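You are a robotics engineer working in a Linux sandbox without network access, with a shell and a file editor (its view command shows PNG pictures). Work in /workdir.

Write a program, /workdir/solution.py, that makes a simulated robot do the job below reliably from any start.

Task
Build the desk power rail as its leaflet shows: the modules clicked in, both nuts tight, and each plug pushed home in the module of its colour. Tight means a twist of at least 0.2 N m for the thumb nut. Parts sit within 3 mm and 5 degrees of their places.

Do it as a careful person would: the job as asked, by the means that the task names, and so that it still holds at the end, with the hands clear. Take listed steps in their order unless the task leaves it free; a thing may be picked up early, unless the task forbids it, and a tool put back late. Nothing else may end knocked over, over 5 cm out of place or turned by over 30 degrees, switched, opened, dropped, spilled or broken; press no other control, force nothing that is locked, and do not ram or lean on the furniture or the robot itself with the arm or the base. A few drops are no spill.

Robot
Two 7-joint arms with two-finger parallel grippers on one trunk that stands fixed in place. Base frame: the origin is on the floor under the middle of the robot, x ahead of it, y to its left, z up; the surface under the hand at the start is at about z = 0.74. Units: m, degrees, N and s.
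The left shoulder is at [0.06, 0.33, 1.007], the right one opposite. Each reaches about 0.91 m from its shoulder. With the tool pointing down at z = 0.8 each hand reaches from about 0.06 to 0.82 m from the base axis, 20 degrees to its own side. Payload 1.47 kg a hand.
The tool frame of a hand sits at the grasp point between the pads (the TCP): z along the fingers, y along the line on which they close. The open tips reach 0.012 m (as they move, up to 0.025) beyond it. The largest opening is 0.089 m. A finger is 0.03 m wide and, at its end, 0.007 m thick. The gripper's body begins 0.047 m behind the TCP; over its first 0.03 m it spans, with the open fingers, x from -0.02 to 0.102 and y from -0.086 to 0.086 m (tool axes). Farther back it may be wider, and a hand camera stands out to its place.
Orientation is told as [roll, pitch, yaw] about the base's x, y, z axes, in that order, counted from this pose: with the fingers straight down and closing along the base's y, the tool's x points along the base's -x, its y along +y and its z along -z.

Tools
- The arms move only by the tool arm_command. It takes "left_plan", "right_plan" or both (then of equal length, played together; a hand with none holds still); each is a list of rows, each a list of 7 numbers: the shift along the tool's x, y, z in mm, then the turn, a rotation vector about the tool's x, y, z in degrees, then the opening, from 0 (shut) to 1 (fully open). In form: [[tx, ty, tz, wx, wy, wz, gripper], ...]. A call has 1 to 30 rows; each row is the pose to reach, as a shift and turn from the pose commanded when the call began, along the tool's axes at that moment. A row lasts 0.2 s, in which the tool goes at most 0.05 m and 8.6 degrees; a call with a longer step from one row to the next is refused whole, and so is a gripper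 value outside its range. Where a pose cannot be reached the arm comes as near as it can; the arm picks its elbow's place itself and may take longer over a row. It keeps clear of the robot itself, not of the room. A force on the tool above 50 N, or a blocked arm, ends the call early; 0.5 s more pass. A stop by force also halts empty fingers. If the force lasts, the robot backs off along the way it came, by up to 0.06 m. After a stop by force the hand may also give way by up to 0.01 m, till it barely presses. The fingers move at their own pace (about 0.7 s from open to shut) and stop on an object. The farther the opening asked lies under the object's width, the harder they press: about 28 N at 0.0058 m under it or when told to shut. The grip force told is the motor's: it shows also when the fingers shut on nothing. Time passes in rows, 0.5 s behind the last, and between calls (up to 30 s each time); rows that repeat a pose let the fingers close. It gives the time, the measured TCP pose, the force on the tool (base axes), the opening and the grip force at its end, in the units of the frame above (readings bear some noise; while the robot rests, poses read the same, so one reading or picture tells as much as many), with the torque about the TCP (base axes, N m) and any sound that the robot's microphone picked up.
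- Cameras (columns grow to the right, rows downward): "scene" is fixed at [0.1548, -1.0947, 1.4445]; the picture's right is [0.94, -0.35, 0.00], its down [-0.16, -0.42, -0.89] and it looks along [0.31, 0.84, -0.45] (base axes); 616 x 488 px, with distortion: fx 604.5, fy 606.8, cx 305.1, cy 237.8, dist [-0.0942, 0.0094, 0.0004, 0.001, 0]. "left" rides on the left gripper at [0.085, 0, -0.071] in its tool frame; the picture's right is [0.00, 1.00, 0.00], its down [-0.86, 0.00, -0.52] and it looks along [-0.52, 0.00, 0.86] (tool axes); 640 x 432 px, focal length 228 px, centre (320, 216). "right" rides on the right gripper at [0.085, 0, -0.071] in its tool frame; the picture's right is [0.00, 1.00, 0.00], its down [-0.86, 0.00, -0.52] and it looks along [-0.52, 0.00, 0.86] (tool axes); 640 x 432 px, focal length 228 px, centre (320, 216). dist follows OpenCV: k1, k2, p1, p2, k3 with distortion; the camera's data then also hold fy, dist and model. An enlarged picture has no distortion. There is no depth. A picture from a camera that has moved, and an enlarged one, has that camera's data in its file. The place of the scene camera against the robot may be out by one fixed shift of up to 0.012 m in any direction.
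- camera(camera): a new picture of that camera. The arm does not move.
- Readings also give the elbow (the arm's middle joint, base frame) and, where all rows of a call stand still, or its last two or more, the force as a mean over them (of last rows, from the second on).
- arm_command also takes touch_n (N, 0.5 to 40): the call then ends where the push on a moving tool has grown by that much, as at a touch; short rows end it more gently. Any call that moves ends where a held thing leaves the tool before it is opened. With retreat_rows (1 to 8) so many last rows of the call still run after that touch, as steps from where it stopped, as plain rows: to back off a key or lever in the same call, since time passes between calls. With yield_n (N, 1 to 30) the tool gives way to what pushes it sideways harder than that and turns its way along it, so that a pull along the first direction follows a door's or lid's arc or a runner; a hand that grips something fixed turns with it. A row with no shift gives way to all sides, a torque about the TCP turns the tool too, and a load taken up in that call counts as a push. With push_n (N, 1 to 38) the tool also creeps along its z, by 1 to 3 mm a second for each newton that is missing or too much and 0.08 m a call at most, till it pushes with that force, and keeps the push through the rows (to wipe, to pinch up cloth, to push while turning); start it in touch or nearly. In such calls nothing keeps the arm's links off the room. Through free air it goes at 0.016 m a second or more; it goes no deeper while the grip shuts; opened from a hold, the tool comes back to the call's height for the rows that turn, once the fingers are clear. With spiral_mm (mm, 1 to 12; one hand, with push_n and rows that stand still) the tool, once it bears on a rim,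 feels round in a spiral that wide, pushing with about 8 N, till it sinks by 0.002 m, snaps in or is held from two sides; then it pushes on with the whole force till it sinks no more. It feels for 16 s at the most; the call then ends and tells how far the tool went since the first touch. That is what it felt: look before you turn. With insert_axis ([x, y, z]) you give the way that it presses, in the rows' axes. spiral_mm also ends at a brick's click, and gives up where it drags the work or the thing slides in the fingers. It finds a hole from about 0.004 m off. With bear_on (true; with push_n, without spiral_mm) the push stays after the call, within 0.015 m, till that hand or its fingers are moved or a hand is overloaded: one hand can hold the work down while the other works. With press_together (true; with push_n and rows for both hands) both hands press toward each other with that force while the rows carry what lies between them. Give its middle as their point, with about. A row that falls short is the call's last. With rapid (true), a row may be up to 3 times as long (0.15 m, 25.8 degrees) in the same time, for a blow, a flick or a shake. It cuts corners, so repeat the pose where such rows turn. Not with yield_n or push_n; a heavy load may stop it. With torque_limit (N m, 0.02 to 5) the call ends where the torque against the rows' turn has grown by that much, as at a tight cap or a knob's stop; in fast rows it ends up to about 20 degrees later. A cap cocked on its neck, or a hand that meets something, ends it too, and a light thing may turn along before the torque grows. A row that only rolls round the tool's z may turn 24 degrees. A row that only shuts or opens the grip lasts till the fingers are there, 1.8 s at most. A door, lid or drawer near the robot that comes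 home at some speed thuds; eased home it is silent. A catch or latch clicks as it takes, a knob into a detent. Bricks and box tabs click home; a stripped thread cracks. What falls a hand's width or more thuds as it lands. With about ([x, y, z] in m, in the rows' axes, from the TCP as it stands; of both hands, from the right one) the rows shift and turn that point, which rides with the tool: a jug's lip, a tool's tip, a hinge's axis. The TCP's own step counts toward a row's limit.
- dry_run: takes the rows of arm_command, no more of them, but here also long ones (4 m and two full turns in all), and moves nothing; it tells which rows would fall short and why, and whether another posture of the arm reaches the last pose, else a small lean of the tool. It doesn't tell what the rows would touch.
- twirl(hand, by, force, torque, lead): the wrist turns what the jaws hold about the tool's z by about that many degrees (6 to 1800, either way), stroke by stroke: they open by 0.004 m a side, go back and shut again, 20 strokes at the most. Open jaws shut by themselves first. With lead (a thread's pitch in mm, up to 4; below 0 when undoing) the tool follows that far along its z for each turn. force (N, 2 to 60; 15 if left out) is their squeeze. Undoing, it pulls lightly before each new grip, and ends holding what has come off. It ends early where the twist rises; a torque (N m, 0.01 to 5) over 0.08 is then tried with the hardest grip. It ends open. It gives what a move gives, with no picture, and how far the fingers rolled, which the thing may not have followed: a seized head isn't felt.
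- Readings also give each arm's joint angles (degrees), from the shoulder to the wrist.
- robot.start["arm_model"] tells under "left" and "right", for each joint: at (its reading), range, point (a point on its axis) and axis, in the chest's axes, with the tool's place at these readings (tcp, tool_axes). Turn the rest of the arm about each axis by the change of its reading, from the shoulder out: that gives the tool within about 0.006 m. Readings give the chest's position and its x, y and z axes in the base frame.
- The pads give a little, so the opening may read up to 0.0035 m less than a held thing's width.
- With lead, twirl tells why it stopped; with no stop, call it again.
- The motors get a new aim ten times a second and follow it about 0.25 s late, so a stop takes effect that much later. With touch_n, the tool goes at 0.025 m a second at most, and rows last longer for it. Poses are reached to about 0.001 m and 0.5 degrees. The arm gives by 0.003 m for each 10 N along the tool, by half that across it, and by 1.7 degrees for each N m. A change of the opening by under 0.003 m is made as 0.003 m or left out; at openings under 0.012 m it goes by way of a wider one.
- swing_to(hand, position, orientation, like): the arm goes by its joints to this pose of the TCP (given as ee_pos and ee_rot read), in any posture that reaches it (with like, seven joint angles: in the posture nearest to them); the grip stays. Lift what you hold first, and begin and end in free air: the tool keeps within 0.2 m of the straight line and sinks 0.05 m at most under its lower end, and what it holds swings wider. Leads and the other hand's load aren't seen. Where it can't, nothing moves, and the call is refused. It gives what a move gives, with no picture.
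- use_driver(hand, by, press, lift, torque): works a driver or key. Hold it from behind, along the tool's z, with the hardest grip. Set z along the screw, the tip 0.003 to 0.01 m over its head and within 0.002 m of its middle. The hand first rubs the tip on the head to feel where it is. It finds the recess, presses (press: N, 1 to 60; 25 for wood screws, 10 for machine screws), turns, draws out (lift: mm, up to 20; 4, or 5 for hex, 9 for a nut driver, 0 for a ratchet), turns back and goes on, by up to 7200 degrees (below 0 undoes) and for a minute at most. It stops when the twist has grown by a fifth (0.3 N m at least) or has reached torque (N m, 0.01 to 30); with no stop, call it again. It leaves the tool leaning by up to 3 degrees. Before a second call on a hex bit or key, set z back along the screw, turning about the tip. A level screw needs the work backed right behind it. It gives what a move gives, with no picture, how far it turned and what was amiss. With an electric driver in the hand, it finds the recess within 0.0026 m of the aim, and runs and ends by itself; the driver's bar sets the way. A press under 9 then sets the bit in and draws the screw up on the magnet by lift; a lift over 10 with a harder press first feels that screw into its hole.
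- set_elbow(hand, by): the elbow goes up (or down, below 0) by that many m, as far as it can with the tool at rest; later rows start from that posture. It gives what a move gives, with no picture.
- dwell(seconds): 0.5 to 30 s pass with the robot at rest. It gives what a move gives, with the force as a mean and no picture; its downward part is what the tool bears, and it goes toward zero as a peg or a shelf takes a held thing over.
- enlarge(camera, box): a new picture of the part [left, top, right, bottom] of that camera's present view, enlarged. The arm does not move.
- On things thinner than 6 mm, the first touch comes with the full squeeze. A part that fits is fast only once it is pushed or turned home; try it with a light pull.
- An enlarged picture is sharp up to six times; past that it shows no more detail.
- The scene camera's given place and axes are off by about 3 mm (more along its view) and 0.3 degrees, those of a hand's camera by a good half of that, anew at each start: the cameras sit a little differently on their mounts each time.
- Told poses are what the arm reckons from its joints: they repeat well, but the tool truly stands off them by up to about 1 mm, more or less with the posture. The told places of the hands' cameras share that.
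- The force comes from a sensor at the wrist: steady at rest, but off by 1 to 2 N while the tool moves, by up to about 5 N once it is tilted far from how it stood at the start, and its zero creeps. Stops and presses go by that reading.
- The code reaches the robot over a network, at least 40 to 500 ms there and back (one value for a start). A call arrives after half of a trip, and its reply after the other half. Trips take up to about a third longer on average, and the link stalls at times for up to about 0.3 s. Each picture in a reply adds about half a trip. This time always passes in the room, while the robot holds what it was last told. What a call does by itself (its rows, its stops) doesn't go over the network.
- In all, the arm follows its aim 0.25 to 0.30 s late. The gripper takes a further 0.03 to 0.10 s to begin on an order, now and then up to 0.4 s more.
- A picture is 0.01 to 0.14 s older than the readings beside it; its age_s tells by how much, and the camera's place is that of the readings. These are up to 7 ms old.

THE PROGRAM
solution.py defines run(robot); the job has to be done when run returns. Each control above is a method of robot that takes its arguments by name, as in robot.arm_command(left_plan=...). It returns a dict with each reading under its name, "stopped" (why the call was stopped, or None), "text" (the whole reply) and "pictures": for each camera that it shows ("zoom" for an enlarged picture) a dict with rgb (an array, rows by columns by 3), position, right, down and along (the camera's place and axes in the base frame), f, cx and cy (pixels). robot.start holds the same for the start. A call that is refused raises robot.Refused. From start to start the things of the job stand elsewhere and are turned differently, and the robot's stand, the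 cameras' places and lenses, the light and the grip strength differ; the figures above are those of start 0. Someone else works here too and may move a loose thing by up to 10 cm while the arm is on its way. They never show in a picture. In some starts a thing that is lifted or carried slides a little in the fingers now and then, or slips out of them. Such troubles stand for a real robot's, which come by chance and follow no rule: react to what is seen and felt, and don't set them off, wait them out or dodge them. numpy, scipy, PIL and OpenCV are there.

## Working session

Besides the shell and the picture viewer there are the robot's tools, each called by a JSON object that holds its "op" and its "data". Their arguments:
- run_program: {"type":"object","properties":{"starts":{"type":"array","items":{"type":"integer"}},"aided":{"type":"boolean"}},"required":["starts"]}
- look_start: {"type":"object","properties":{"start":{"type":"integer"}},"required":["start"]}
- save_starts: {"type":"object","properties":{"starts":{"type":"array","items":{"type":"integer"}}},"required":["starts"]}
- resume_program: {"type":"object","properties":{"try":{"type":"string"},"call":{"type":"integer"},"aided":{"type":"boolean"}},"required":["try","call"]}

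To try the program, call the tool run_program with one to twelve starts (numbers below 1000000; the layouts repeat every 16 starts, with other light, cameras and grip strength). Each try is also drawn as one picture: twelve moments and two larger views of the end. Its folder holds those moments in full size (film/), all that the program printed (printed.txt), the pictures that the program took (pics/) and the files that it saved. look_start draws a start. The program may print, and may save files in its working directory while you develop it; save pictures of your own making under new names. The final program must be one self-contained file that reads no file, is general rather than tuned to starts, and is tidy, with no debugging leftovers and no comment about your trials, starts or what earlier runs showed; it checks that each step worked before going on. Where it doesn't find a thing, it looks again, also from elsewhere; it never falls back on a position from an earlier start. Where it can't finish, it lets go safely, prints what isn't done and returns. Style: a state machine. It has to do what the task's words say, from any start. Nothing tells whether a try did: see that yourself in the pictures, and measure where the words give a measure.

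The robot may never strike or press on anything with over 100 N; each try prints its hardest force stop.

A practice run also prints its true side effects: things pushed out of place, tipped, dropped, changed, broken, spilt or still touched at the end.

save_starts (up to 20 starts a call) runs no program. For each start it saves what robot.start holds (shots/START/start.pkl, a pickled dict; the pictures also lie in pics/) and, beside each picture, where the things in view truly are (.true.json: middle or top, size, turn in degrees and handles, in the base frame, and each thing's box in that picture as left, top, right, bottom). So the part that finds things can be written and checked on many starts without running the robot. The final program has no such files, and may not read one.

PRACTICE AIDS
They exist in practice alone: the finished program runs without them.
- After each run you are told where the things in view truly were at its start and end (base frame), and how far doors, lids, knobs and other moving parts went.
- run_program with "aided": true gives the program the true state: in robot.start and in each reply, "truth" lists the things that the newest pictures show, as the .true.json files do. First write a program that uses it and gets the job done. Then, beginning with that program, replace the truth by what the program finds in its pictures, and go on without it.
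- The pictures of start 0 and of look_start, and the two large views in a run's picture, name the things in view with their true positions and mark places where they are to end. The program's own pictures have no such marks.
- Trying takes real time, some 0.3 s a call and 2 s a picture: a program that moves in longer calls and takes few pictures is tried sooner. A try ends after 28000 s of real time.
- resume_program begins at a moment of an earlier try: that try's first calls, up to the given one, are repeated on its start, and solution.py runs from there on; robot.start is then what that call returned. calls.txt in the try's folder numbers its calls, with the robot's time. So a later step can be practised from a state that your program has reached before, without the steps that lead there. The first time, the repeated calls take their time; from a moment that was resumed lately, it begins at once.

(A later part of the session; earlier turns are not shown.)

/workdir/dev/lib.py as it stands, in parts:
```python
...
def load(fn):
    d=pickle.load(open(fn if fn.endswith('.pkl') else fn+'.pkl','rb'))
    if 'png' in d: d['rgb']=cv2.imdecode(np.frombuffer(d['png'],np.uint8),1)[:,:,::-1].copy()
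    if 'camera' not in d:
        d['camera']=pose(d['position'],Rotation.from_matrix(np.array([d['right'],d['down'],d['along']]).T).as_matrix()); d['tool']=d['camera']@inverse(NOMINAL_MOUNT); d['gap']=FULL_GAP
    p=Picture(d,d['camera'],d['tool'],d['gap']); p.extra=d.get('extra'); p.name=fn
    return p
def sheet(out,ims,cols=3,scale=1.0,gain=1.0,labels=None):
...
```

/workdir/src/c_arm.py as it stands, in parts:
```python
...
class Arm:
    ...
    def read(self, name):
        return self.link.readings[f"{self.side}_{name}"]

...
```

```bash
cd /workdir && cat dev/lib.py dev/t11.py dev/t12.py dev/e5.py dev/common.py
```

```text
import pickle,time,glob,sys,os
for f in sorted(glob.glob('/workdir/src/[a-i]_*.py')): exec(compile(open(f).read(),f,'exec'))
np.set_printoptions(precision=4,suppress=True,linewidth=200)
def load(fn):
    d=pickle.load(open(fn if fn.endswith('.pkl') else fn+'.pkl','rb'))
    if 'png' in d: d['rgb']=cv2.imdecode(np.frombuffer(d['png'],np.uint8),1)[:,:,::-1].copy()
    if 'camera' not in d:
        d['camera']=pose(d['position'],Rotation.from_matrix(np.array([d['right'],d['down'],d['along']]).T).as_matrix()); d['tool']=d['camera']@inverse(NOMINAL_MOUNT); d['gap']=FULL_GAP
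    p=Picture(d,d['camera'],d['tool'],d['gap']); p.extra=d.get('extra'); p.name=fn
    return p
def sheet(out,ims,cols=3,scale=1.0,gain=1.0,labels=None):
    o=[]
    for i,im in enumerate(ims):
        im=np.clip(im[:,:,::-1]*gain,0,255).astype('uint8')
        if scale!=1: im=cv2.resize(im,None,fx=scale,fy=scale,interpolation=cv2.INTER_AREA if scale<1 else cv2.INTER_CUBIC)
        im=np.ascontiguousarray(im)
        if labels: cv2.putText(im,str(labels[i]),(4,14),0,0.45,(0,255,255),1)
        o.append(im)
    H=max(i.shape[0] for i in o);W=max(i.shape[1] for i in o)
    o=[cv2.copyMakeBorder(i,0,H-i.shape[0],0,W-i.shape[1],0) for i in o]
    while len(o)%cols: o.append(np.zeros_like(o[0]))
    cv2.imwrite('/workdir/view/'+out+'.png',np.vstack([np.hstack(o[i:i+cols]) for i in range(0,len(o),cols)]))
def overlay(pic,items,up=1,gain=1.0,screens=no_screens):
    im=np.clip(pic.rgb*gain,0,255).astype('uint8')
    if up!=1: im=cv2.resize(im,None,fx=up,fy=up,interpolation=cv2.INTER_CUBIC)
    for shape,T in items:
        l=visible_edges(shape,T,pic,screens)
        if not len(l): continue
        m,s,w,ln=measure(l,T,pic,0.6*MM)
        for uv,mm,ss in zip(pic.project(apply(T,l[:,:3])),m,s):
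            ok=ss*np.exp(-(mm/0.36/MM)**2)
            cv2.circle(im,tuple(np.round(((uv+0.5)*up-0.5)*16).astype(int)),20,(0,255,255) if ok>0.3 else (255,0,255),-1,cv2.LINE_AA,4)
    return im
def all_lines(shape,eye):
    h=shape.hides; shape.hides=lambda e,p,g=0: np.zeros(len(p),bool)
    l=shape.edges(eye); shape.hides=h
    return l
def bundle(make,par,free,inst,reaches=(1.2,0.8,0.6,0.5,0.5,0.4,0.4),screens=no_screens,verbose=True,psig=3.0):
    """inst: list of dict(pics,T,leeway,prior)"""
    par=dict(par); par0=dict(par)
    for reach in np.array(reaches)*MM:
        sh=make(**par); pert=[make(**{**par,k:par[k]+1e-4}) for k in free]
        H=np.eye(len(free))/psig**2; g=np.array([par0[k]-par[k] for k in free])/psig**2; back=[]; sc=[]
        for I in inst:
            T=I['T']; Js=[];Ms=[];Ws=[];F=[]
            for p in I['pics']:
                eye=apply(inverse(T),p.eye); L=all_lines(sh,eye)
                P=apply(T,L[:,:3]); uv=p.project(P)
                keep=~sh.hides(eye,L[:,:3])&((uv>4)&(uv<p.size-5)).all(1)
                for s,S,m in screens(p): keep&=~s.hides(apply(inverse(S),p.eye),apply(inverse(S),P),m)
                if keep.sum()<3: continue
                miss,st,ways,ln=measure(L[keep],T,p,reach)
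                D=[]
                for q in pert:
                    L2=all_lines(q,eye)
                    D.append((((L2[keep,:3]-L[keep,:3])@T[:3,:3].T)*ways).sum(1)/1e-4 if len(L2)==len(L) else np.zeros(keep.sum()))
                lev=(L[keep,:3]-sh.middle)@T[:3,:3].T
                Js.append(np.column_stack([ways,np.cross(lev,ways)]+D)); Ms.append(miss); Ws.append(ln*st/(1+(miss/(0.5*reach))**2)**2/(1.5*reach)**2)
                F.append((st*np.exp(-(miss/0.36/MM)**2)@ln/ln.sum()))
            J=np.vstack(Js);M=np.concatenate(Ms);W=np.concatenate(Ws); I['score']=np.mean(F)
            A=(J.T*W)@J; b=(J.T*W)@M
            lw=np.array(I.get('leeway',[20]*3+[40]*3))*np.repeat([MM,np.pi/180],3); S=I.get('prior',T)
            drift=np.concatenate([apply(S,sh.middle)-apply(T,sh.middle),np.radians(rotvec(S[:3,:3]@T[:3,:3].T))])
            A[:6,:6]+=np.diag(1/lw**2); b[:6]+=drift/lw**2
            Ai=np.linalg.inv(A[:6,:6]); H+=A[6:,6:]-A[6:,:6]@Ai@A[:6,6:]; g+=b[6:]-A[6:,:6]@Ai@b[:6]; back.append((Ai,A[:6,6:],b[:6]))
        d=np.linalg.solve(H,g)
        for k,x in zip(free,d): par[k]+=x
        for I,(Ai,B,b) in zip(inst,back):
            step=Ai@(b-B@d); T=I['T']; R=Rotation.from_rotvec(step[3:]).as_matrix()@T[:3,:3]
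            I['T']=pose(apply(T,sh.middle)+step[:3]-R@sh.middle,R)
    if verbose: print({k:(round(float(par[k]),2),round(float(s),2)) for k,s in zip(free,np.sqrt(np.diag(np.linalg.inv(H))))},'score %.2f'%np.mean([I['score'] for I in inst]))
    return par
RUNS=sorted(glob.glob('/workdir/runs/00[67]_*/'))
def finger_marks(px=15,pz=11,bx=16.3,bt=6.4,cz=10.6,py=0,g=44.4):
    m=[]
    for s in (-1,1):
        P=lambda x,y,z: np.array([x,s*(g+y),z])*MM
        m+=[stroke(P(bx,bt,-2),P(bx,bt,8),0.5*MM),stroke(P(15.3,2.8,cz),P(15.3,5.4,cz),0.15*MM),
            stroke(P(-11,py,pz),P(11,py,pz),1.0*MM),stroke(P(-px,py,-8),P(-px,py,7),0.8*MM)]
    return Shape([box(1,1,(-60,-59))],marks=m,bare=True)
_mounts={}
def mount_of(d,h):
    if (d,h) not in _mounts:
        pics=[load(d+f'fing_{h}_{k}') for k in 'ab']
        for p in pics: p.camera=NOMINAL_MOUNT
        T,s=max((fit(finger_marks(),pose(NOMINAL_MOUNT[:3,2]*k*MM),pics,WIDE+FINE,leeway=[5,5,5,.15,.15,.15]) for k in (-3,0,3)),key=lambda x:x[1])
        _mounts[d,h]=(inverse(T)@NOMINAL_MOUNT,T,s,pics)
    return _mounts[d,h]
def cload(f):
    p=load(f); h='left' if 'left' in os.path.basename(f) else 'right'
    p.camera=p.tool@mount_of(os.path.dirname(f)+'/',h)[0]; p.hand=h
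    return p
def truth_of(d):
    return pickle.load(open(d+'truth.pkl','rb'))
def rail_truth(d):
    c=[t for t in truth_of(d) if t['name']=='red charger'][0]['centre']
    return pose([c[0]-0.18,c[1]-0.3,0.758],turn(Z,-90))
def ortho(p,T,xr,yr,z,res=0.25,grid=10):
    xs=np.arange(xr[0],xr[1],res); ys=np.arange(yr[1],yr[0],-res)
    G=np.stack(list(np.meshgrid(xs,ys))+[np.full((len(ys),len(xs)),z)],-1)*MM
    im=cv2.remap(p.rgb,p.project(apply(T,G)).astype(np.float32),None,cv2.INTER_CUBIC)
    if grid:
        for x in range(int(np.ceil(xr[0]/grid))*grid,int(xr[1]),grid):
            u=int(round((x-xr[0])/res)); cv2.line(im,(u,0),(u,8),(0,255,255)); cv2.putText(im,str(x),(u-10,20),0,0.35,(0,255,255))
        for y in range(int(np.ceil(yr[0]/grid))*grid,int(yr[1]),grid):
            v=int(round((yr[1]-y)/res)); cv2.line(im,(0,v),(8,v),(0,255,255)); cv2.putText(im,str(y),(10,v+4),0,0.35,(0,255,255))
    return im
def tri(obs):
    A=np.zeros((3,3));b=np.zeros(3)
    for p,uv in obs:
        r=unit(p.rays(np.array(uv,float))); P=np.eye(3)-np.outer(r,r); A+=P; b+=P@p.eye
    x=np.linalg.solve(A,b)
    return x,[np.round(p.project(x)-uv,1) for p,uv in obs]
def board_points():
    g=lambda xr,yr: [[x,y,0] for x in np.arange(*xr,8) for y in np.arange(*yr,8)]
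    return np.array(g((-380,380),(-70,-42))+g((-380,380),(42,64))+g((-100,380),(130,235))+g((-380,-215),(-42,140))+g((215,380),(-42,140)))*MM
_bal={}
def bload(f):
    p=cload(f); d=os.path.dirname(f)+'/'
    if (d,p.hand) not in _bal:
        c=np.vstack([sample(cload(g),apply(rail_truth(d),board_points())) for g in glob.glob(d+f'survey_{p.hand}*')])
        _bal[d,p.hand]=np.median(tones(c,0)[1],0)-BOARD_TINT
    p.balance=_bal[d,p.hand]
    return p
def part_named(n):
    return [p for p in leaflet_parts() if p.name.endswith(n)][0]
def levels_at(T,place):
    l=apply(inverse(T),place)[:2]; out=np.max(np.maximum(BOARD.bounds[0,:2]-l,l-BOARD.bounds[1,:2]))
    return [0.758+z*MM for z,ok in ((TABLE,out>-0.035),(0,out<0.02)) if ok]
exec(open('/workdir/dev/lib.py').read())
rng=np.random.default_rng(0); res=[]; parts={}
mode=sys.argv[1]
for d in RUNS:
    T0=rail_truth(d); sv=[bload(f) for f in sorted(glob.glob(d+'survey*'))]
    for f in sorted(glob.glob(d+'part*_0.pkl')):
        pics=[bload(f),bload(f.replace('_0.pkl','_1.pkl'))]; t=pics[0].extra; c=np.array(t['centre'])
        if mode=='survey':
            pics=[p for p in sv if ((p.project(c)>35)&(p.project(c)<p.size-35)).all()]
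            pics=sorted(pics,key=lambda p:np.linalg.norm(p.eye-c))[:2]
        part=parts.setdefault(t['name'],part_named(t['name'])); t0=time.time()
        s,T=recognise(part,pics,c+rng.uniform(-8,8,3)*MM,levels_at(T0,c))
        e=(apply(T,part.shape.middle)-c)/MM if T is not None else np.ones(3)*99; tilt=angle(T[:3,2],Z) if T is not None else -1
        bad=np.linalg.norm(e)>3 or abs(tilt-t['tilt'])>6
        res.append((s,bad,time.time()-t0))
        if bad or s<0.4: print('BAD' if bad else 'low',f[-28:],t['name'],len(pics),'score %.2f'%s,e.round(1),'tilt %.0f/%d'%(tilt,t['tilt']),'paint %.2f'%(painted(part,T,pics) if T is not None else 0),'%.1fs'%res[-1][2])
r=np.array(res); print(len(r),'bad',r[:,1].sum(),'score pct',np.percentile(r[:,0],[0,5,25,50,75]),'time',r[:,2].mean(),r[:,2].max())
exec(open('/workdir/dev/lib.py').read())
rng=np.random.default_rng(0); parts={}; out=[]
def evidence(shape,T,pics):
    e=[]
    for p in pics:
        l=visible_edges(shape,T,p,no_screens); m,s,w,ln=measure(l,T,p,0.8*MM)
        e.append(((s*np.exp(-(m/0.5/MM)**2))@ln,ln.sum()))
    return np.sum(e,0)
for d in RUNS:
    T0=rail_truth(d)
    for f in sorted(glob.glob(d+'part*_0.pkl')):
        pics=[bload(f),bload(f.replace('_0.pkl','_1.pkl'))]; t=pics[0].extra; c=np.array(t['centre'])
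        if 'block' in t['name']: continue
        part=parts.setdefault(t['name'],part_named(t['name'])); lv=levels_at(T0,c)
        s,T=recognise(part,pics,c,lv)
        r=[]
        for V in lookalikes(part,T)[1:]:
            s2,V=settle(part,V,pics,lv,no_screens)
            if angle(V[:3,2],T[:3,2])<20 and (part.kind=='nut' or abs(V[:3,0]@T[:3,0])>0.9): continue
            e=evidence(part.shape,V,pics); r.append((s2,e[0]-0.3*e[1]))
        e=evidence(part.shape,T,pics); r=np.max(r,0) if r else (0,0)
        lab=''
        if part.label:
            fac=[p for p in pics if angle(T[:3,2],p.eye-T[:3,3])<55]
            if fac:
                ev=[np.mean([label_evidence(part,W,p) for p in fac]) for W in (T,T@HALF_TURN)]; W=right_way_round(part,T,pics)
                lab='label %.3f %.3f dyaw %.0f n%d'%(max(ev),min(ev),(heading(W)-t['yaw']+180)%360-180,len(fac))
        print('%-22s %-20s tilt %3d  share %.2f/%.2f = %.2f   evid %.0f/%.0f = %.2f'%(f[-26:-6],t['name'],t['tilt'],r[0],s,r[0]/s,r[1],e[0]-0.3*e[1],r[1]/(e[0]-0.3*e[1])),lab)
        out.append((f,T))
pickle.dump(out,open('/tmp/closeposes.pkl','wb'))
LOG=open('log.txt','w')
def say(*a): print(*a,file=LOG,flush=True)
def st(a,tag):
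    r=a.link.readings
    say(tag,'t%.0f'%r['time'],np.round(a.tool[:3,3]*1000,1),a.read('ee_rot'),'F',a.read('contact_force'),'M',a.read('moment'),'gap %.1f'%(a.gap*1000),a.read('gripper_force'),r['stopped'],notes(r))
def tip(g): return 0.012+np.sqrt(0.055**2-(0.035465-(0.0888-g)/2)**2)-0.042039
def best_yaw(a,p,yaws):
    Ts=[pose(p,hand_down(y)) for y in yaws]; q,s=a.chain.solve(Ts); return yaws[int(np.argmax(np.minimum(s,60)))]
def pick(a,p,yaw,w,ztip,extra=14):
    yaw=best_yaw(a,[p[0],p[1],0.85],[yaw,yaw+180])
    T=pose([p[0],p[1],ztip+tip(w*MM)],hand_down(yaw))
    goto(a,shifted(T,[0,0,0.1])); a.set_opening((w+extra)*MM)
    a.line(shifted(T,[0,0,0.03])); a.line(T,touch_n=5); st(a,'down')
    a.set_opening((w-8)*MM); st(a,'grip')
    a.line(shifted(T,[0,0,0.1])); st(a,'lifted')
    keep('hand_%d'%len(glob.glob('hand_*')),a.close_up(apply(a.tool,[0,0,0.03]),0.08))
def over(a,p,yaw,z):
    T=pose([p[0],p[1],z],hand_down(yaw)); goto(a,shifted(T,[0,0,0.06])); a.line(T); return T
def release(a,w):
    a.set_opening((w+10)*MM); st(a,'open'); a.line(shifted(a.aim,[0,0,0.1]))
import glob
def run(robot):
    link=Link(robot); arms={h:Arm(link,h) for h in HANDS}; L,R=arms['left'],arms['right']
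    truth=list(robot.start['truth']); get=lambda n:[t for t in truth if t['name']==n]
    c=get('red charger')[0]['centre']
    rail=pose([c[0]-0.18,c[1]-0.3,0.758],turn(Z,-90))
    for h,a in arms.items(): a.swing(pose([0.36,a.sign*0.42,1.0],hand_down(180)))
    def tr(n):
        r=robot.camera(camera='scene'); say('   truth',[(t['centre'],t['yaw'],t['tilt']) for t in r['truth'] if t['name']==n])
    # module
    for name,x in (('switch module',-0.138),('red socket module',0.0)):
        t=get(name)[0]; pick(L,t['centre'],t['yaw'],39.3,0.758+0.0225,18)
        z0=0.758+0.005+0.0225+tip(0.0393)
        T=over(L,apply(rail,[x,0,0]),-90,z0+0.016); keep('above_'+name[:3],L.close_up(apply(L.tool,[0,0,0.04]),0.1))
        L.line(shifted(T,[0,0,-0.02]),touch_n=3); st(L,'touch (seat %.1f)'%(z0*1000))
        for f in (6,12,20,30):
            L.play([L.aim]*5,push_n=f); st(L,'push %d'%f)
        L.line(shifted(L.aim,[0,0,0.004]),touch_n=8); st(L,'pull')
        release(L,39.3+6); tr(name)
    park(L)
    for t,x in zip(get('end block'),(0.181,-0.181)):
        pick(R,t['centre'],t['yaw'],45,0.758+0.013)
        z0=0.758+0.005+0.013+tip(0.045)
        T=over(R,apply(rail,[x,0,0]),90,z0+0.043)
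        R.line(shifted(T,[0,0,-0.047]),touch_n=4); st(R,'block touch (seat %.1f)'%(z0*1000))
        R.play([R.aim]*5,push_n=10); st(R,'push')
        release(R,45); tr('end block')
    t=get('rail fascia')[0]; pick(R,t['centre'],t['yaw'],52,0.758+0.002)
    z0=0.758+0.019+0.002+tip(0.052)
    T=over(R,apply(rail,[0,0,0]),90,z0+0.025); keep('above_fascia',R.picture())
    R.line(shifted(T,[0,0,-0.029]),touch_n=4); st(R,'fascia touch (seat %.1f)'%(z0*1000))
    R.play([R.aim]*5,push_n=10); st(R,'push')
    release(R,52); tr('rail fascia')
    t=get('thumb nut')[0]; pick(R,t['centre'],180,25,0.758+0.0055)
    z0=0.758+0.030+0.0055+tip(0.025)
    T=over(R,apply(rail,[0.181,0,0]),180,z0+0.018); keep('above_nut',R.close_up(apply(R.tool,[0,0,0.04]),0.07))
    R.line(shifted(T,[0,0,-0.015]),touch_n=3); st(R,'nut touch (seat %.1f)'%(z0*1000))
    for i in range(4):
        r=link('twirl',hand='right',by=1800,lead=1.0,torque=0.3); R.aim=R.tool; R.opening=R.gap; st(R,'twirl'); tr('thumb nut')
        keep('nut_%d'%i,R.close_up(apply(R.tool,[0,0,0.02]),0.07))
        if 'tight' in r['text'] or 'twist' in r['text']: break
    release(R,25); park(R)
    t=get('red charger')[0]; pick(L,t['centre'],180,24,0.758+0.034)
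    z0=0.758+0.033+0.014+tip(0.024)
    T=over(L,apply(rail,[0,0,0]),180,z0+0.022); keep('above_plug',L.close_up(apply(L.tool,[0,0,0.04]),0.09))
    L.line(shifted(T,[0,0,-0.025]),touch_n=3); st(L,'plug touch (seat %.1f)'%(z0*1000))
    L.play([L.aim]*3,push_n=25,spiral_mm=3); st(L,'spiral')
    L.play([L.aim]*5,push_n=36); st(L,'push')
    release(L,24); tr('red charger')
    for x,top,w in ((-0.24,0.046,9),(-0.185,0.048,14),(-0.13,0.06,12)):
        p=apply(rail,[x,0.18,0]); T=pose([p[0],p[1],0.758+top-0.015+tip(w*MM)],hand_down(180))
        goto(L,shifted(T,[0,0,0.08])); L.set_opening((w+12)*MM); L.line(T); L.set_opening(0); st(L,'grip plug')
        L.line(shifted(T,[0,0,0.02]),touch_n=3); st(L,'pull plug'); L.line(shifted(T,[0,0,0.06]))
        keep('plug_%d'%w,L.close_up(apply(L.tool,[0,0,0.035]),0.07)); r=robot.camera(camera='left'); say([t for t in r['truth'] if 'stick' in t['name'] or 'tester' in t['name']])
        L.line(shifted(T,[0,0,0.02])); L.line(shifted(T,[0,0,-0.002]),touch_n=4); st(L,'back'); release(L,w)
    park(L)
def camera_pose(arm, eye, R):
    return pose(np.array(eye)-R@arm.mount[:3,3], R)
def goto(arm,T):
    best=max(((arm.follows(p),-len(p),i,p) for i,p in enumerate([arm.path(T,wind=w) for w in (0,-1,1)])),key=lambda x:(min(x[0],8),x[1]))
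    r=arm.play(best[3])
    if r['stopped'] or notes(r) or apart(arm.tool,T)[0]>0.002: show(arm,'GOTO %.1f %s'%(best[0],T[:3,3]))
def look(arm,name,c,az,el,dist,span,flip=False):
    """eye at azimuth az, elevation el from the point"""
    c=np.array(c); eye=c+dist*np.array([np.cos(np.radians(az))*np.cos(np.radians(el)),np.sin(np.radians(az))*np.cos(np.radians(el)),np.sin(np.radians(el))])
    cands=[]
    for yaw in range(0,360,30):
        for lean in (-15,0,15,30,45):
            T=camera_pose(arm,eye,hand_down(yaw,lean))
            l=apply(inverse(T@arm.mount),c)
            if l[2]<0.05: continue
            uv=228*l[:2]/l[2]
            if abs(uv[0])>170 or uv[1]>-20 or uv[1]<-150 or T[2,3]<0.85 or T[0,3]>0.74: continue
            cands.append((np.linalg.norm(uv-[0,-70])+0.3*apart(T,arm.aim)[1],T))
    cands.sort(key=lambda x:x[0])
    q,s=arm.chain.solve([T for _,T in cands])
    ok=[T for (_,T),k in zip(cands,s) if k>8]
    if not ok: print('no view',name); return
    goto(arm,ok[0]); keep(name,arm.close_up(c,span))
def fingers(a):
    goto(a,pose([0.32,a.sign*0.10,0.86],hand_down(180,10)))
    h=a.side
    keep(f'fing_{h}_a',a.picture((210,300),4)); keep(f'fing_{h}_b',a.picture((430,300),4))
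def park(a): goto(a,pose([0.36,a.sign*0.42,1.0],hand_down(180)))
```

View /workdir/start0/pics/000_scene.png

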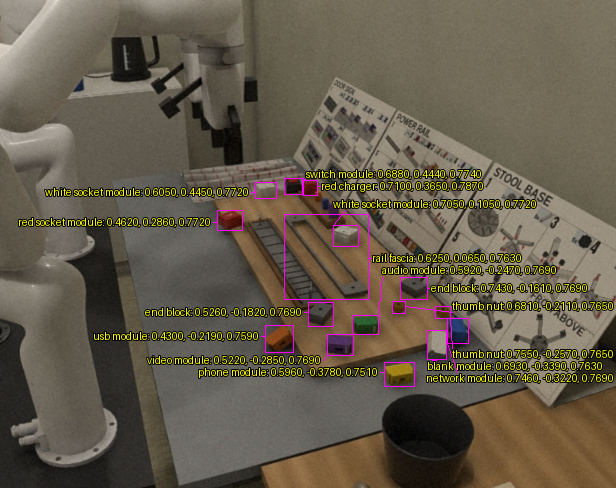

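```bash
cd /workdir && export OMP_NUM_THREADS=1 OPENBLAS_NUM_THREADS=1; cat dev/e3.py; (python3 dev/t17.py 3 4 6 7 8 9 > /tmp/a.txt 2>&1 &) ; timeout 560 python3 dev/t17.py 10 11 12 13 14 15 > /tmp/b.txt 2>&1; cat /tmp/a.txt /tmp/b.txt
```

```text
def camera_pose(arm, eye, R):
    return pose(np.array(eye)-R@arm.mount[:3,3], R)
def goto(arm,T):
    best=max(((arm.follows(p),-len(p),i,p) for i,p in enumerate([arm.path(T,wind=w) for w in (0,-1,1)])),key=lambda x:(min(x[0],8),x[1]))
    r=arm.play(best[3])
    if r['stopped'] or notes(r) or apart(arm.tool,T)[0]>0.002: show(arm,'GOTO %.1f %s'%(best[0],T[:3,3]))
def run(robot):
    link=Link(robot); arms={h:Arm(link,h) for h in HANDS}
    truth={}
    def note(r):
        for t in r.get('truth',[]): truth[(t['name'],tuple(t['centre']))]=t
    note(robot.start)
    old=link.__class__.__call__
    def call(self,name,**k):
        r=old(self,name,**k); note(r); return r
    link.__class__.__call__=call
    for h,a in arms.items():
        a.swing(pose([0.36,a.sign*0.42,1.0],hand_down(180))); show(a,'park')
    for h,a in arms.items():
        goto(a,pose([0.34,a.sign*0.12,0.86],hand_down(180,10)))
        for g in (0.45,0.0,1):
            a.set_opening(g*FULL_GAP); show(a,'open %.2f'%g)
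            if g<1: keep(f'fing_{h}_{g}',a.picture((320,300),2.5))
        keep(f'fing_{h}_a',a.picture((210,300),4)); keep(f'fing_{h}_b',a.picture((430,300),4)); keep(f'fing_{h}_full',a.picture())
        if h=='right':
            goto(a,camera_pose(a,[0.58,-0.2,1.1],hand_down(180,15))); keep('overview',a.picture())
        goto(a,pose([0.36,a.sign*0.42,1.0],hand_down(180)))
    for h,a in arms.items():
        for i,y in enumerate((0.46,0.28,0.10)):
            goto(a,camera_pose(a,[0.59,a.sign*y,1.10],hand_down(-90*a.sign,15)))
            keep(f'survey_{h}_{i}',a.picture((320,135),1.6))
        if h=='left':
            fy=[t for (n,c),t in truth.items() if n=='red charger'][0]['centre']
            goto(a,camera_pose(a,[0.55,fy[1]-0.2,1.06],hand_down(0,-20)))
            keep('leaflet',a.close_up([fy[0]+0.16,fy[1]-0.3,0.84],0.3))
        for k,((n,c),t) in enumerate(sorted(truth.items(),key=lambda x:x[0][1][1]*a.sign)):
            if n in ('rail fascia','red charger','orange usb stick','blue network tester') or 'purple' in n or (c[1]>0)!=(h=='left'): continue
            for j,dy in enumerate((-0.08,0.08)):
                eye=np.array([min(c[0],0.74),c[1]+dy*a.sign,0.97])
                goto(a,camera_pose(a,eye,hand_down(180,15)))
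                keep(f'part_{h}{k}_{j}',a.close_up(c,0.085),t)
        fy=[t for (n,c),t in truth.items() if n=='red charger'][0]['centre']
        for j,(yaw,lean,dx,dy) in enumerate([(180,15,0,0.05),(-90*a.sign,0,0.0,0.11)]):
            c=np.array([fy[0]-0.17,fy[1]-0.3+a.sign*0.16,0.77])
            goto(a,camera_pose(a,c+[dx,dy*(a.sign if j==0 else -a.sign),0.2],hand_down(yaw,lean)))
            keep(f'rail_{h}_{j}',a.close_up(c,0.12))
        goto(a,pose([0.36,a.sign*0.42,1.0],hand_down(180)))
    pickle.dump(list(truth.values()),open('truth.pkl','wb'))
3 25 moves 60s swit:L0>0 1whi:L0>0 2whi:L0>0 red :L0>0 blan:R-15>60(0),L0>0 usb :R-15>60(0),L0>0 phon:R-25>10(90),R-15>60(0),R0>0 netw:R0>0 audi:R0>0 vide:R-20>63(0),L0>0 1end:R-20>-20 2end:R5>5 fasc:L0>0 1thu:R0>0(0),L0>0 2thu:R0>0 red :L0>0 usb :L0>0 netw:L0>0 vide:L0>0
4 26 moves 45s swit:L0>0 1whi:L0>0 2whi:R29>0 red :L0>0 blan:R-15>60(0),L0>0 usb :R-15>60(0),L0>0 phon:R-15>60(0),L0>0 netw:R0>0(90),R-15>60(0),R0>0 audi:R-15>60(0),R0>0 vide:R-15>60(0),R0>0 1end:R5>5 2end:R0>0 fasc:R0>0 1thu:R-5>-5 2thu:R0>0 red :L0>0 usb :L0>0 netw:L0>0 vide:L-5>-5
6 27 moves 51s swit:L0>0 1whi:L-11>60(0),R0>0 2whi:L0>0 red :R0>0 blan:R-27>40(0),R0>0 usb :R-20>63(0),L0>0 phon:R55>-20(0),R0>0 netw:R55>-20(0),R0>0 audi:R-15>60(0),R0>0 vide:R0>0(90),R-15>60(0),R0>0 1end:R0>0 2end:R0>0 fasc:R0>0 1thu:R0>0 2thu:R0>0 red :L0>0 usb :L0>0 netw:L5>5 vide:L15>15
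7 28 moves 59s swit:L-28>0 1whi:L0>0 2whi:L0>0 red :L0>0 blan:R0>0(90),R-15>60(0),L0>0 usb :R0>0 phon:R-15>60(0),L0>0 netw:R0>0(90),R-15>60(0),L0>0 audi:R-15>60(0),L0>0 vide:R0>0 1end:L0>0 2end:R0>0 fasc:L0>0 1thu:R0>0(0),L0>0 2thu:R-15>60(90),L-15>60(0),R0>0 red :L0>0 usb :L0>0 netw:L0>0 vide:L0>0
8 26 moves 56s swit:L0>0 1whi:L0>0 2whi:L0>0 red :L0>0 blan:L-41>60(0),R0>0 usb :R-15>60(0),L0>0 phon:R10>10(90),R-15>60(0),L0>0 netw:R-15>60(0),L0>0 audi:R-20>63(0),L0>0 vide:R0>0 1end:L5>5 2end:R10>10 fasc:L0>0 1thu:R0>0(0),L0>0 2thu:R0>0 red :L0>0 usb :L0>0 netw:L0>0 vide:L0>0
9 25 moves 47s swit:L-0>0 1whi:L27>0 2whi:L-0>0 red :L-0>0 blan:R50>-25(0),R0>0 usb :R33>-3(90),R-15>60(0),L0>0 phon:R-15>60(0),L0>0 netw:R-15>60(0),L0>0 audi:R-0>0 vide:R-15>60(0),R0>0 1end:R5>5 2end:R0>0 fasc:R0>0 1thu:R-0>0 2thu:R-0>0 red :L0>0 usb :L0>0 netw:L0>0 vide:L-5>-5
10 28 moves 62s swit:L-10>-10 1whi:L-0>0 2whi:L-35>0 red :L0>0 blan:R-15>60(0),L0>0 usb :R0>0(90),R-15>60(0),L0>0 phon:R0>0(90),R-15>60(0),L0>0 netw:R45>-30(0),R0>0 audi:R-15>60(0),L0>0 vide:R-15>60(0),R0>0 1end:R20>20 2end:R0>0 fasc:L0>0 1thu:R15>15(0),L0>0 2thu:R0>0 red :L5>5 usb :L5>5 netw:L5>5 vide:L10>10
11 28 moves 50s swit:L0>0 1whi:L-16>63(0),R0>0 2whi:L0>0 red :L0>0 blan:R-15>60(0),L0>0 usb :R-15>60(0),L0>0 phon:R-15>60(0),L0>0 netw:R-35>40(90),R-15>60(0),L0>0 audi:R-30>45(90),R-15>60(0),L0>0 vide:R-20>63(0),L0>0 1end:R15>15 2end:R0>0 fasc:L0>0 1thu:L0>0 2thu:R0>0 red :L0>0 usb :L0>0 netw:L0>0 vide:L0>0
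12 29 moves 54s swit:R-27>0 1whi:L-0>0 2whi:L0>0 red :L0>0 blan:R-20>55(90),L-15>60(0),L0>0 usb :R10>10(90),R-15>60(0),L0>0 phon:R-15>60(0),L0>0 netw:R-15>60(0),L0>0 audi:R55>-20(0),R0>0 vide:R-15>60(0),L0>0 1end:L20>20(0),L0>0 2end:R0>0 fasc:L0>0 1thu:R-0>0 2thu:R25>62(0),L0>0 red :L0>0 usb :L0>0 netw:L0>0 vide:L0>0
13 27 moves 48s swit:R-34>0 1whi:L0>0 2whi:L0>0 red :L0>0 blan:R-25>57(0),L0>0 usb :R-25>10(90),R-15>60(0),L0>0 phon:R-15>60(0),L0>0 netw:R-15>60(0),L0>0 audi:R-15>60(0),L0>0 vide:R0>0(90),R-15>60(0),R0>0 1end:R5>5 2end:R5>5 fasc:R0>0 1thu:R5>5 2thu:R0>0 red :L0>0 usb :L0>0 netw:L0>0 vide:L-5>-5
14 27 moves 51s swit:L-40>50(90),L-35>40(0),L0>0 1whi:L0>0 2whi:L-0>0 red :L-31>0 blan:R-15>60(0),L0>0 usb :R-15>60(0),L0>0 phon:R-20>55(0),L0>0 netw:R-15>60(0),L0>0 audi:R15>15 vide:R-35>40(90),R-15>60(0),L0>0 1end:R5>5 2end:R0>0 fasc:L0>0 1thu:R5>5 2thu:R0>0 red :L0>0 usb :L0>0 netw:L0>0 vide:L0>0
15 26 moves 58s swit:L39>-30(0),L0>0 1whi:L0>0 2whi:L0>0 red :L0>0 blan:R0>0(90),R-15>60(0),L0>0 usb :R0>0 phon:R55>-20(0),L0>0 netw:R-15>60(0),L0>0 audi:R-15>60(0),L0>0 vide:R0>0 1end:R20>20 2end:R10>10 fasc:L0>0 1thu:R0>0(0),L0>0 2thu:R0>0 red :L0>0 usb :L0>0 netw:L0>0 vide:L0>0
```

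```bash
cd /workdir && cat runs/009_start0/log.txt | cut -c1-420 | head -70; ls runs/009_start0 runs/009_start0/film | head -60; tail -5 runs/009_start0/calls.txt | cut -c1-300
```

```text
down t16 [687.6 444.  804.2] [-0.1, 0.3, 78.2] F [0.0, 0.3, 0.1] M [-0.03, 0.01, 0.01] gap 56.8 0.0 None []
grip t18 [687.6 444.  804.7] [-0.2, 0.3, 78.2] F [0.1, 0.1, 0.3] M [-0.01, 0.0, 0.01] gap 39.2 27.2 None []
lifted t20 [687.6 444.9 903.3] [-0.1, 0.1, 78.3] F [-0.1, 0.1, 0.2] M [-0.02, -0.01, 0.0] gap 31.2 0.0 stopped in row 8 (left hand): the held thing left the tool; the commanded pose is now the measured one ['stopped in row 8 (left hand): the held thing left the tool; the commanded pose is now the measured one']
touch (seat 809.4) t31 [530.2 203.4 805.5] [0.0, 0.1, -90.1] F [0.0, 0.0, 0.3] M [0.0, 0.0, 0.0] gap 31.2 0.0 None []
push 6 t32 [529.8 202.8 795. ] [0.1, 0.0, -90.1] F [-1.2, 0.0, 2.6] M [-0.04, -0.02, 0.01] gap 31.2 0.0 None []
push 12 t35 [532.6 203.1 790.8] [-0.2, -0.3, -90.0] F [-0.5, 1.4, 11.1] M [0.0, 0.27, -0.02] gap 31.2 0.0 None []
push 20 t36 [532.9 203.1 790.6] [-0.5, -0.3, -90.0] F [-2.5, 1.9, 18.5] M [0.05, 0.52, -0.03] gap 31.6 1.0 None []
push 30 t39 [538.1 202.9 788.6] [1.3, -0.1, -89.8] F [4.9, 0.8, 17.6] M [0.0, -0.36, -0.05] gap 28.8 3.2 None []
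pull t39 [537.9 203.  788.2] [1.6, -0.3, -89.8] F [-2.3, 0.4, 2.0] M [0.0, -0.01, -0.04] gap 32.1 0.1 stopped in row 1 (left hand): the force on the tool changed by as much as was asked; the commanded pose now lies on the row's line, as far along as the tool got ["stopped in row 1 (left hand): the force on the tool changed by as much as was asked; the commanded pose now lies on the row's line, as far along as the too
open t40 [540.2 202.8 788.8] [1.7, -0.3, -89.8] F [2.0, -0.1, 0.0] M [0.04, -0.03, -0.01] gap 55.6 0.0 None []
   truth [([0.681, 0.449, 0.774], 79.0, 0)]
down t51 [462.5 286.3 804.4] [0.1, -0.1, -161.0] F [-0.1, -0.2, 0.2] M [0.02, -0.02, 0.01] gap 56.0 0.0 None []
grip t53 [462.8 286.2 804.7] [0.1, -0.1, -161.1] F [0.1, -0.3, 0.2] M [0.04, -0.01, 0.0] gap 39.2 27.9 None []
lifted t55 [462.5 286.3 904.7] [0.1, -0.1, -161.1] F [-0.1, 0.2, -0.7] M [-0.03, -0.03, 0.0] gap 39.2 28.0 None []
touch (seat 809.4) t62 [530.9  65.1 818.7] [0.2, 0.0, -89.8] F [0.0, 0.2, -0.2] M [-0.02, -0.02, 0.0] gap 39.2 27.8 stopped in row 3 (left hand): the force on the tool changed by as much as was asked; the commanded pose now lies on the row's line, as far along as the tool got ["stopped in row 3 (left hand): the force on the tool changed by as much as was asked; the commanded pose now lies on the row's line, as far al
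push 6 t64 [529.6  65.2 812.2] [-0.3, -0.2, -90.0] F [-4.4, 0.4, 3.2] M [-0.04, 0.12, -0.03] gap 39.2 27.1 None []
push 12 t66 [529.7  65.1 812.2] [-0.3, 0.0, -90.0] F [-8.2, 3.8, 12.3] M [0.11, 0.27, -0.06] gap 39.2 27.6 None []
push 20 t67 [530.2  65.3 810. ] [-0.3, -0.1, -90.0] F [-12.0, 5.6, 20.1] M [0.12, 0.34, -0.08] gap 38.8 27.7 None ['heard: snap']
push 30 t69 [530.4  65.5 809.8] [-0.4, -0.4, -90.0] F [-16.3, 8.2, 29.1] M [0.05, 0.5, -0.08] gap 38.8 27.8 None []
pull t70 [530.5  65.5 809.8] [-0.4, -0.4, -90.0] F [-13.1, 6.4, 21.9] M [-0.02, 0.38, -0.08] gap 38.8 27.8 None []
open t72 [530.3  65.5 809.8] [-0.4, -0.4, -90.0] F [-0.3, 0.1, 0.1] M [-0.01, -0.05, 0.0] gap 55.6 0.1 None []
   truth [([0.531, 0.064, 0.778], -90.0, 1)]
down t88 [ 526.7 -181.5  795.4] [-0.1, 0.1, -47.9] F [0.1, 0.0, 0.4] M [0.01, 0.01, 0.01] gap 58.8 0.0 None []
grip t90 [ 526.7 -181.6  795.3] [-0.1, 0.1, -47.9] F [0.0, 0.1, 0.4] M [0.0, -0.01, 0.01] gap 44.8 27.1 None []
lifted t92 [ 526.3 -181.7  895.7] [-0.1, 0.1, -48.0] F [0.2, 0.0, -0.3] M [0.01, 0.04, 0.0] gap 44.8 27.8 None []
block touch (seat 799.3) t104 [ 530.5 -115.9  820. ] [-0.1, 0.1, 90.0] F [0.0, -0.3, 0.5] M [-0.01, 0.0, 0.01] gap 44.8 27.5 stopped in row 4 (right hand): the force on the tool changed by as much as was asked; the commanded pose now lies on the row's line, as far along as the tool got ["stopped in row 4 (right hand): the force on the tool changed by as much as was asked; the commanded pose now lies on the row's line
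push t106 [ 530.9 -115.9  820. ] [-0.3, 0.1, 89.9] F [-2.7, -2.4, 9.1] M [-0.08, 0.09, 0.0] gap 44.8 28.0 None []
open t108 [ 530.7 -116.   819.9] [-0.1, 0.1, 90.0] F [0.1, 0.0, 0.1] M [0.01, 0.0, 0.01] gap 55.6 0.0 None []
   truth [([0.531, -0.115, 0.794], -90.0, 0), ([0.743, -0.161, 0.769], 17.0, 0)]
down t120 [ 742.6 -160.1  787.7] [-0.2, -0.4, -163.0] F [0.2, 0.2, 0.2] M [-0.02, 0.01, 0.02] gap 59.6 0.1 None []
grip t122 [ 742.7 -160.1  787.7] [-0.2, -0.4, -163.0] F [0.2, 0.1, 0.3] M [-0.03, 0.01, 0.01] gap 45.2 27.6 None []
lifted t124 [ 742.8 -160.9  888.3] [-0.2, -0.4, -163.0] F [0.3, 0.1, -0.3] M [0.0, 0.03, 0.01] gap 45.2 27.9 None []
block touch (seat 799.3) t131 [552.2 191.8 861.5] [-0.3, -0.2, 103.6] F [0.4, 0.0, -0.2] M [-0.01, 0.06, 0.0] gap 45.2 27.8 None ['right hand out of reach, approached as far as the arm can: row 4 (row 4: the arm is stretched; short by 0.019 m and 3.0 degrees)']
push t133 [552.7 192.4 841.3] [-0.3, -0.2, 103.7] F [0.3, 0.1, -0.1] M [-0.01, 0.04, 0.02] gap 45.2 27.9 None []
open t134 [552.6 192.4 841.4] [-0.3, -0.2, 103.7] F [0.3, 0.0, 0.2] M [0.0, 0.05, 0.02] gap 55.2 0.1 None []
   truth [([0.531, -0.115, 0.794], -90.0, 0), ([0.569, 0.19, 0.779], -89.0, 36)]
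down t144 [624.2  65.1 781.4] [0.1, -0.2, 89.7] F [0.3, 0.0, 0.4] M [0.0, 0.02, 0.02] gap 66.4 0.1 None []
grip t146 [624.3  64.9 781.5] [-0.1, -0.2, 89.7] F [0.2, -0.2, 0.4] M [0.0, 0.01, 0.01] gap 51.9 27.9 None []
lifted t148 [624.6  64.8 881.9] [-0.1, -0.2, 89.7] F [0.3, -0.1, -1.0] M [0.01, 0.04, 0.01] gap 51.9 27.9 None []
fascia touch (seat 801.2) t155 [530.   64.3 808.1] [0.1, 0.8, 89.7] F [2.8, 1.2, -1.7] M [-0.06, -0.01, 0.11] gap 51.9 27.5 stopped in row 4 (right hand): the force on the tool changed by as much as was asked; the commanded pose now lies on the row's line, as far along as the tool got ["stopped in row 4 (right hand): the force on the tool changed by as much as was asked; the commanded pose now lies on the row's line,
push t156 [530.3  65.8 803.2] [-0.2, 0.1, 89.8] F [-0.2, -1.5, 7.7] M [-0.03, 0.02, 0.13] gap 51.9 27.6 None []
open t158 [530.2  65.7 803.1] [-0.2, 0.1, 89.8] F [0.1, 0.1, 0.2] M [0.0, 0.01, 0.01] gap 62.4 0.1 None []
   truth [([0.53, 0.066, 0.785], -90.0, 2)]
down t170 [ 679.8 -211.3  782.2] [-0.1, -0.4, -179.9] F [0.1, 0.1, 0.3] M [-0.01, 0.01, 0.01] gap 39.6 0.0 None []
grip t172 [ 679.5 -211.3  782. ] [-0.1, -0.4, -179.9] F [0.0, 0.3, 0.3] M [-0.01, 0.06, 0.0] gap 25.6 27.5 None []
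lifted t174 [ 680.1 -211.8  881.9] [-0.1, -0.3, -179.9] F [0.2, 0.1, -0.7] M [-0.02, 0.02, 0.02] gap 25.6 28.0 None []
nut touch (seat 818.3) t181 [ 529.2 -116.7  818.1] [0.0, -0.3, -179.9] F [0.5, 0.0, 0.5] M [-0.03, 0.05, 0.01] gap 25.2 27.5 stopped in row 4 (right hand): the force on the tool changed by as much as was asked; the commanded pose now lies on the row's line, as far along as the tool got ["stopped in row 4 (right hand): the force on the tool changed by as much as was asked; the commanded pose now lies on the row's line
twirl t243 [ 529.7 -117.4  817.5] [0.1, -0.1, 9.3] F [0.1, 0.1, 0.0] M [-0.02, 0.01, -0.01] gap 37.9 0.1 None ['fingers rolled: 1070.0', 'strokes: 7']
   truth [([0.53, -0.117, 0.798], 45.0, 0), ([0.755, -0.257, 0.765], 51.0, 0)]
twirl t303 [ 529.3 -117.2  817.2] [-0.3, -0.1, 8.5] F [-0.1, 0.0, 0.2] M [0.0, -0.01, 0.0] gap 37.9 0.1 None ['fingers rolled: 900.0', 'strokes: 6']
   truth [([0.53, -0.117, 0.796], -135.0, 0), ([0.755, -0.257, 0.765], 51.0, 0)]
twirl t336 [ 529.4 -117.1  817.2] [0.3, 0.4, 162.5] F [0.1, 0.1, 0.3] M [0.0, 0.01, 0.01] gap 37.9 0.0 the twist at the wrist rose to the torque asked for ['fingers rolled: 183.0', 'strokes: 4', 'stopped: the twist at the wrist rose to the torque asked for']
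   truth [([0.53, -0.117, 0.795], 19.0, 0), ([0.755, -0.257, 0.765], 51.0, 0)]
open t338 [ 529.4 -117.1  817.2] [0.3, 0.4, 162.5] F [0.1, 0.1, 0.3] M [-0.01, 0.0, 0.01] gap 35.1 0.1 None []
down t353 [710.2 364.3 804.8] [-0.2, 0.4, -180.0] F [-0.3, 0.4, 0.1] M [-0.06, -0.06, 0.02] gap 38.4 0.1 None []
grip t355 [710.2 364.4 805.1] [-0.2, 0.4, -180.0] F [-0.5, 0.4, 0.1] M [-0.05, -0.1, 0.01] gap 23.9 27.5 None []
lifted t357 [709.3 363.8 904.8] [-0.2, 0.4, -180.0] F [-0.2, 0.3, -0.7] M [-0.02, -0.05, 0.0] gap 23.9 27.8 None []
plug touch (seat 829.9) t365 [530.2  63.5 830.1] [0.0, 0.4, 179.9] F [-1.0, -1.2, 1.4] M [-0.14, -0.02, 0.02] gap 23.9 27.0 stopped in row 4 (left hand): the force on the tool changed by as much as was asked; the commanded pose now lies on the row's line, as far along as the tool got ["stopped in row 4 (left hand): the force on the tool changed by as much as was asked; the commanded pose now lies on the row's line, a
spiral t370 [530.5  63.1 821.6] [-0.8, 0.1, 179.9] F [0.1, -1.1, -0.2] M [-0.19, 0.01, 0.06] gap 23.9 27.6 stopped in row 3 (left hand): it sank and bears again, or is held from two sides; the commanded pose is now the measured one ['the left tool went since the first touch: [0.0002, -0.0005, -0.0078]', 'stopped in row 3 (left hand): it sank and bears again, or is held from two sides; the commanded pose is now the me
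push t372 [531.1  63.3 816.9] [-0.5, 0.1, 179.9] F [-16.1, 8.3, 33.1] M [0.0, 0.33, 0.04] gap 23.9 27.7 None ['heard: snap']
open t374 [531.   63.5 817. ] [-0.5, 0.2, 179.9] F [-0.3, 0.2, 0.1] M [-0.04, -0.08, 0.01] gap 34.0 0.1 None []
   truth [([0.531, 0.064, 0.8], -90.0, 0)]
grip plug t384 [711.4 303.6 803.1] [-0.2, 0.3, 180.0] F [-1.7, -0.2, 8.8] M [-0.17, 0.1, 0.01] gap 9.2 27.9 None []
pull plug t385 [710.4 303.9 805.5] [-0.4, 0.1, -180.0] F [0.7, 0.5, -0.8] M [-0.08, -0.1, 0.01] gap 9.2 28.0 stopped in row 4 (left hand): the force on the tool changed by as much as was asked; the commanded pose now lies on the row's line, as far along as the tool got ["stopped in row 4 (left hand): the force on the tool changed by as much as was asked; the commanded pose now lies on the row's line, as far along as 
[]
back t392 [709.9 305.4 813.4] [0.1, 0.1, 180.0] F [0.6, 0.3, 1.0] M [-0.13, -0.08, 0.02] gap 8.8 28.0 None []
open t393 [709.9 305.5 812.1] [0.1, 0.1, 180.0] F [-0.5, 0.6, -0.2] M [-0.09, -0.1, 0.01] gap 18.8 0.0 None []
grip plug t402 [709.4 250.3 816.2] [0.0, -0.1, 179.9] F [-0.2, -0.2, -0.4] M [-0.1, -0.06, 0.02] gap 14.0 28.0 None []
pull plug t403 [709.5 251.  836.6] [-0.1, -0.1, 179.9] F [-0.4, 0.6, -0.2] M [-0.09, -0.07, 0.0] gap 14.0 27.8 None []
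[]
runs/009_start0:
above_fascia.pkl
above_nut.pkl
above_plug.pkl
above_red.pkl
above_swi.pkl
calls.txt
film
film.png
hand_0.pkl
hand_1.pkl
hand_2.pkl
hand_3.pkl
hand_4.pkl
hand_5.pkl
hand_6.pkl
log.txt
nut_0.pkl
nut_1.pkl
nut_2.pkl
pics
plug_12.pkl
plug_14.pkl
plug_9.pkl
printed.txt
solution.py

runs/009_start0/film:
00_0s.png
01_25s.png
02_43s.png
03_61s.png
04_83s.png
05_104s.png
06_134s.png
07_153s.png
08_243s.png
09_336s.png
10_374s.png
11_433s.png
158 424.0 s arm_command
159 425.8 s arm_command
160 426.9 s arm_command
161 429.2 s arm_command
162 433.2 s arm_command
```

```bash
cd /workdir && export OMP_NUM_THREADS=1 OPENBLAS_NUM_THREADS=1; df -h . | tail -1; ls runs/009_start0/pics | head -12; du -sh runs/009_start0/pics; cat runs/009_start0/pics/$(ls runs/009_start0/pics | grep json | sed -n 5p) | head -c 900; echo; head -5 runs/009_start0/calls.txt; cat > /tmp/v.py <<'E'
exec(open('/workdir/dev/lib.py').read())
d='/workdir/runs/009_start0/'
n=['above_red','hand_2','above_fascia','above_nut','above_plug','plug_9','plug_14','plug_12','nut_2']
ps=[load(d+k) for k in n]; print([p.size for p in ps])
sheet('a',[p.rgb for p in ps],3,0.62,1.5,n)
E
python3 /tmp/v.py
```

```text
/dev/vda        252G  2.0G   80G   3% /
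000_left.json
000_left.png
000_right.json
000_right.png
000_scene.json
000_scene.png
012_zoom.json
012_zoom.png
017_zoom.json
017_zoom.png
029_scene.json
029_scene.png
13M	runs/009_start0/pics
{"position": [0.5313, 0.2885, 0.896], "right": [1.0, -0.0019, 0.0007], "down": [-0.0019, -0.8559, 0.5172], "along": [-0.0004, -0.5172, -0.8559], "f": 600.2, "cx": 320.0, "cy": 149.3, "age_s": 0.092}
1 3.2 s swing_to
2 6.5 s swing_to
3 10.6 s arm_command
4 11.9 s arm_command
5 13.9 s arm_command
[array([640, 432]), array([640, 432]), array([640, 432]), array([640, 432]), array([640, 432]), array([640, 432]), array([640, 432]), array([640, 432]), array([640, 432])]
```

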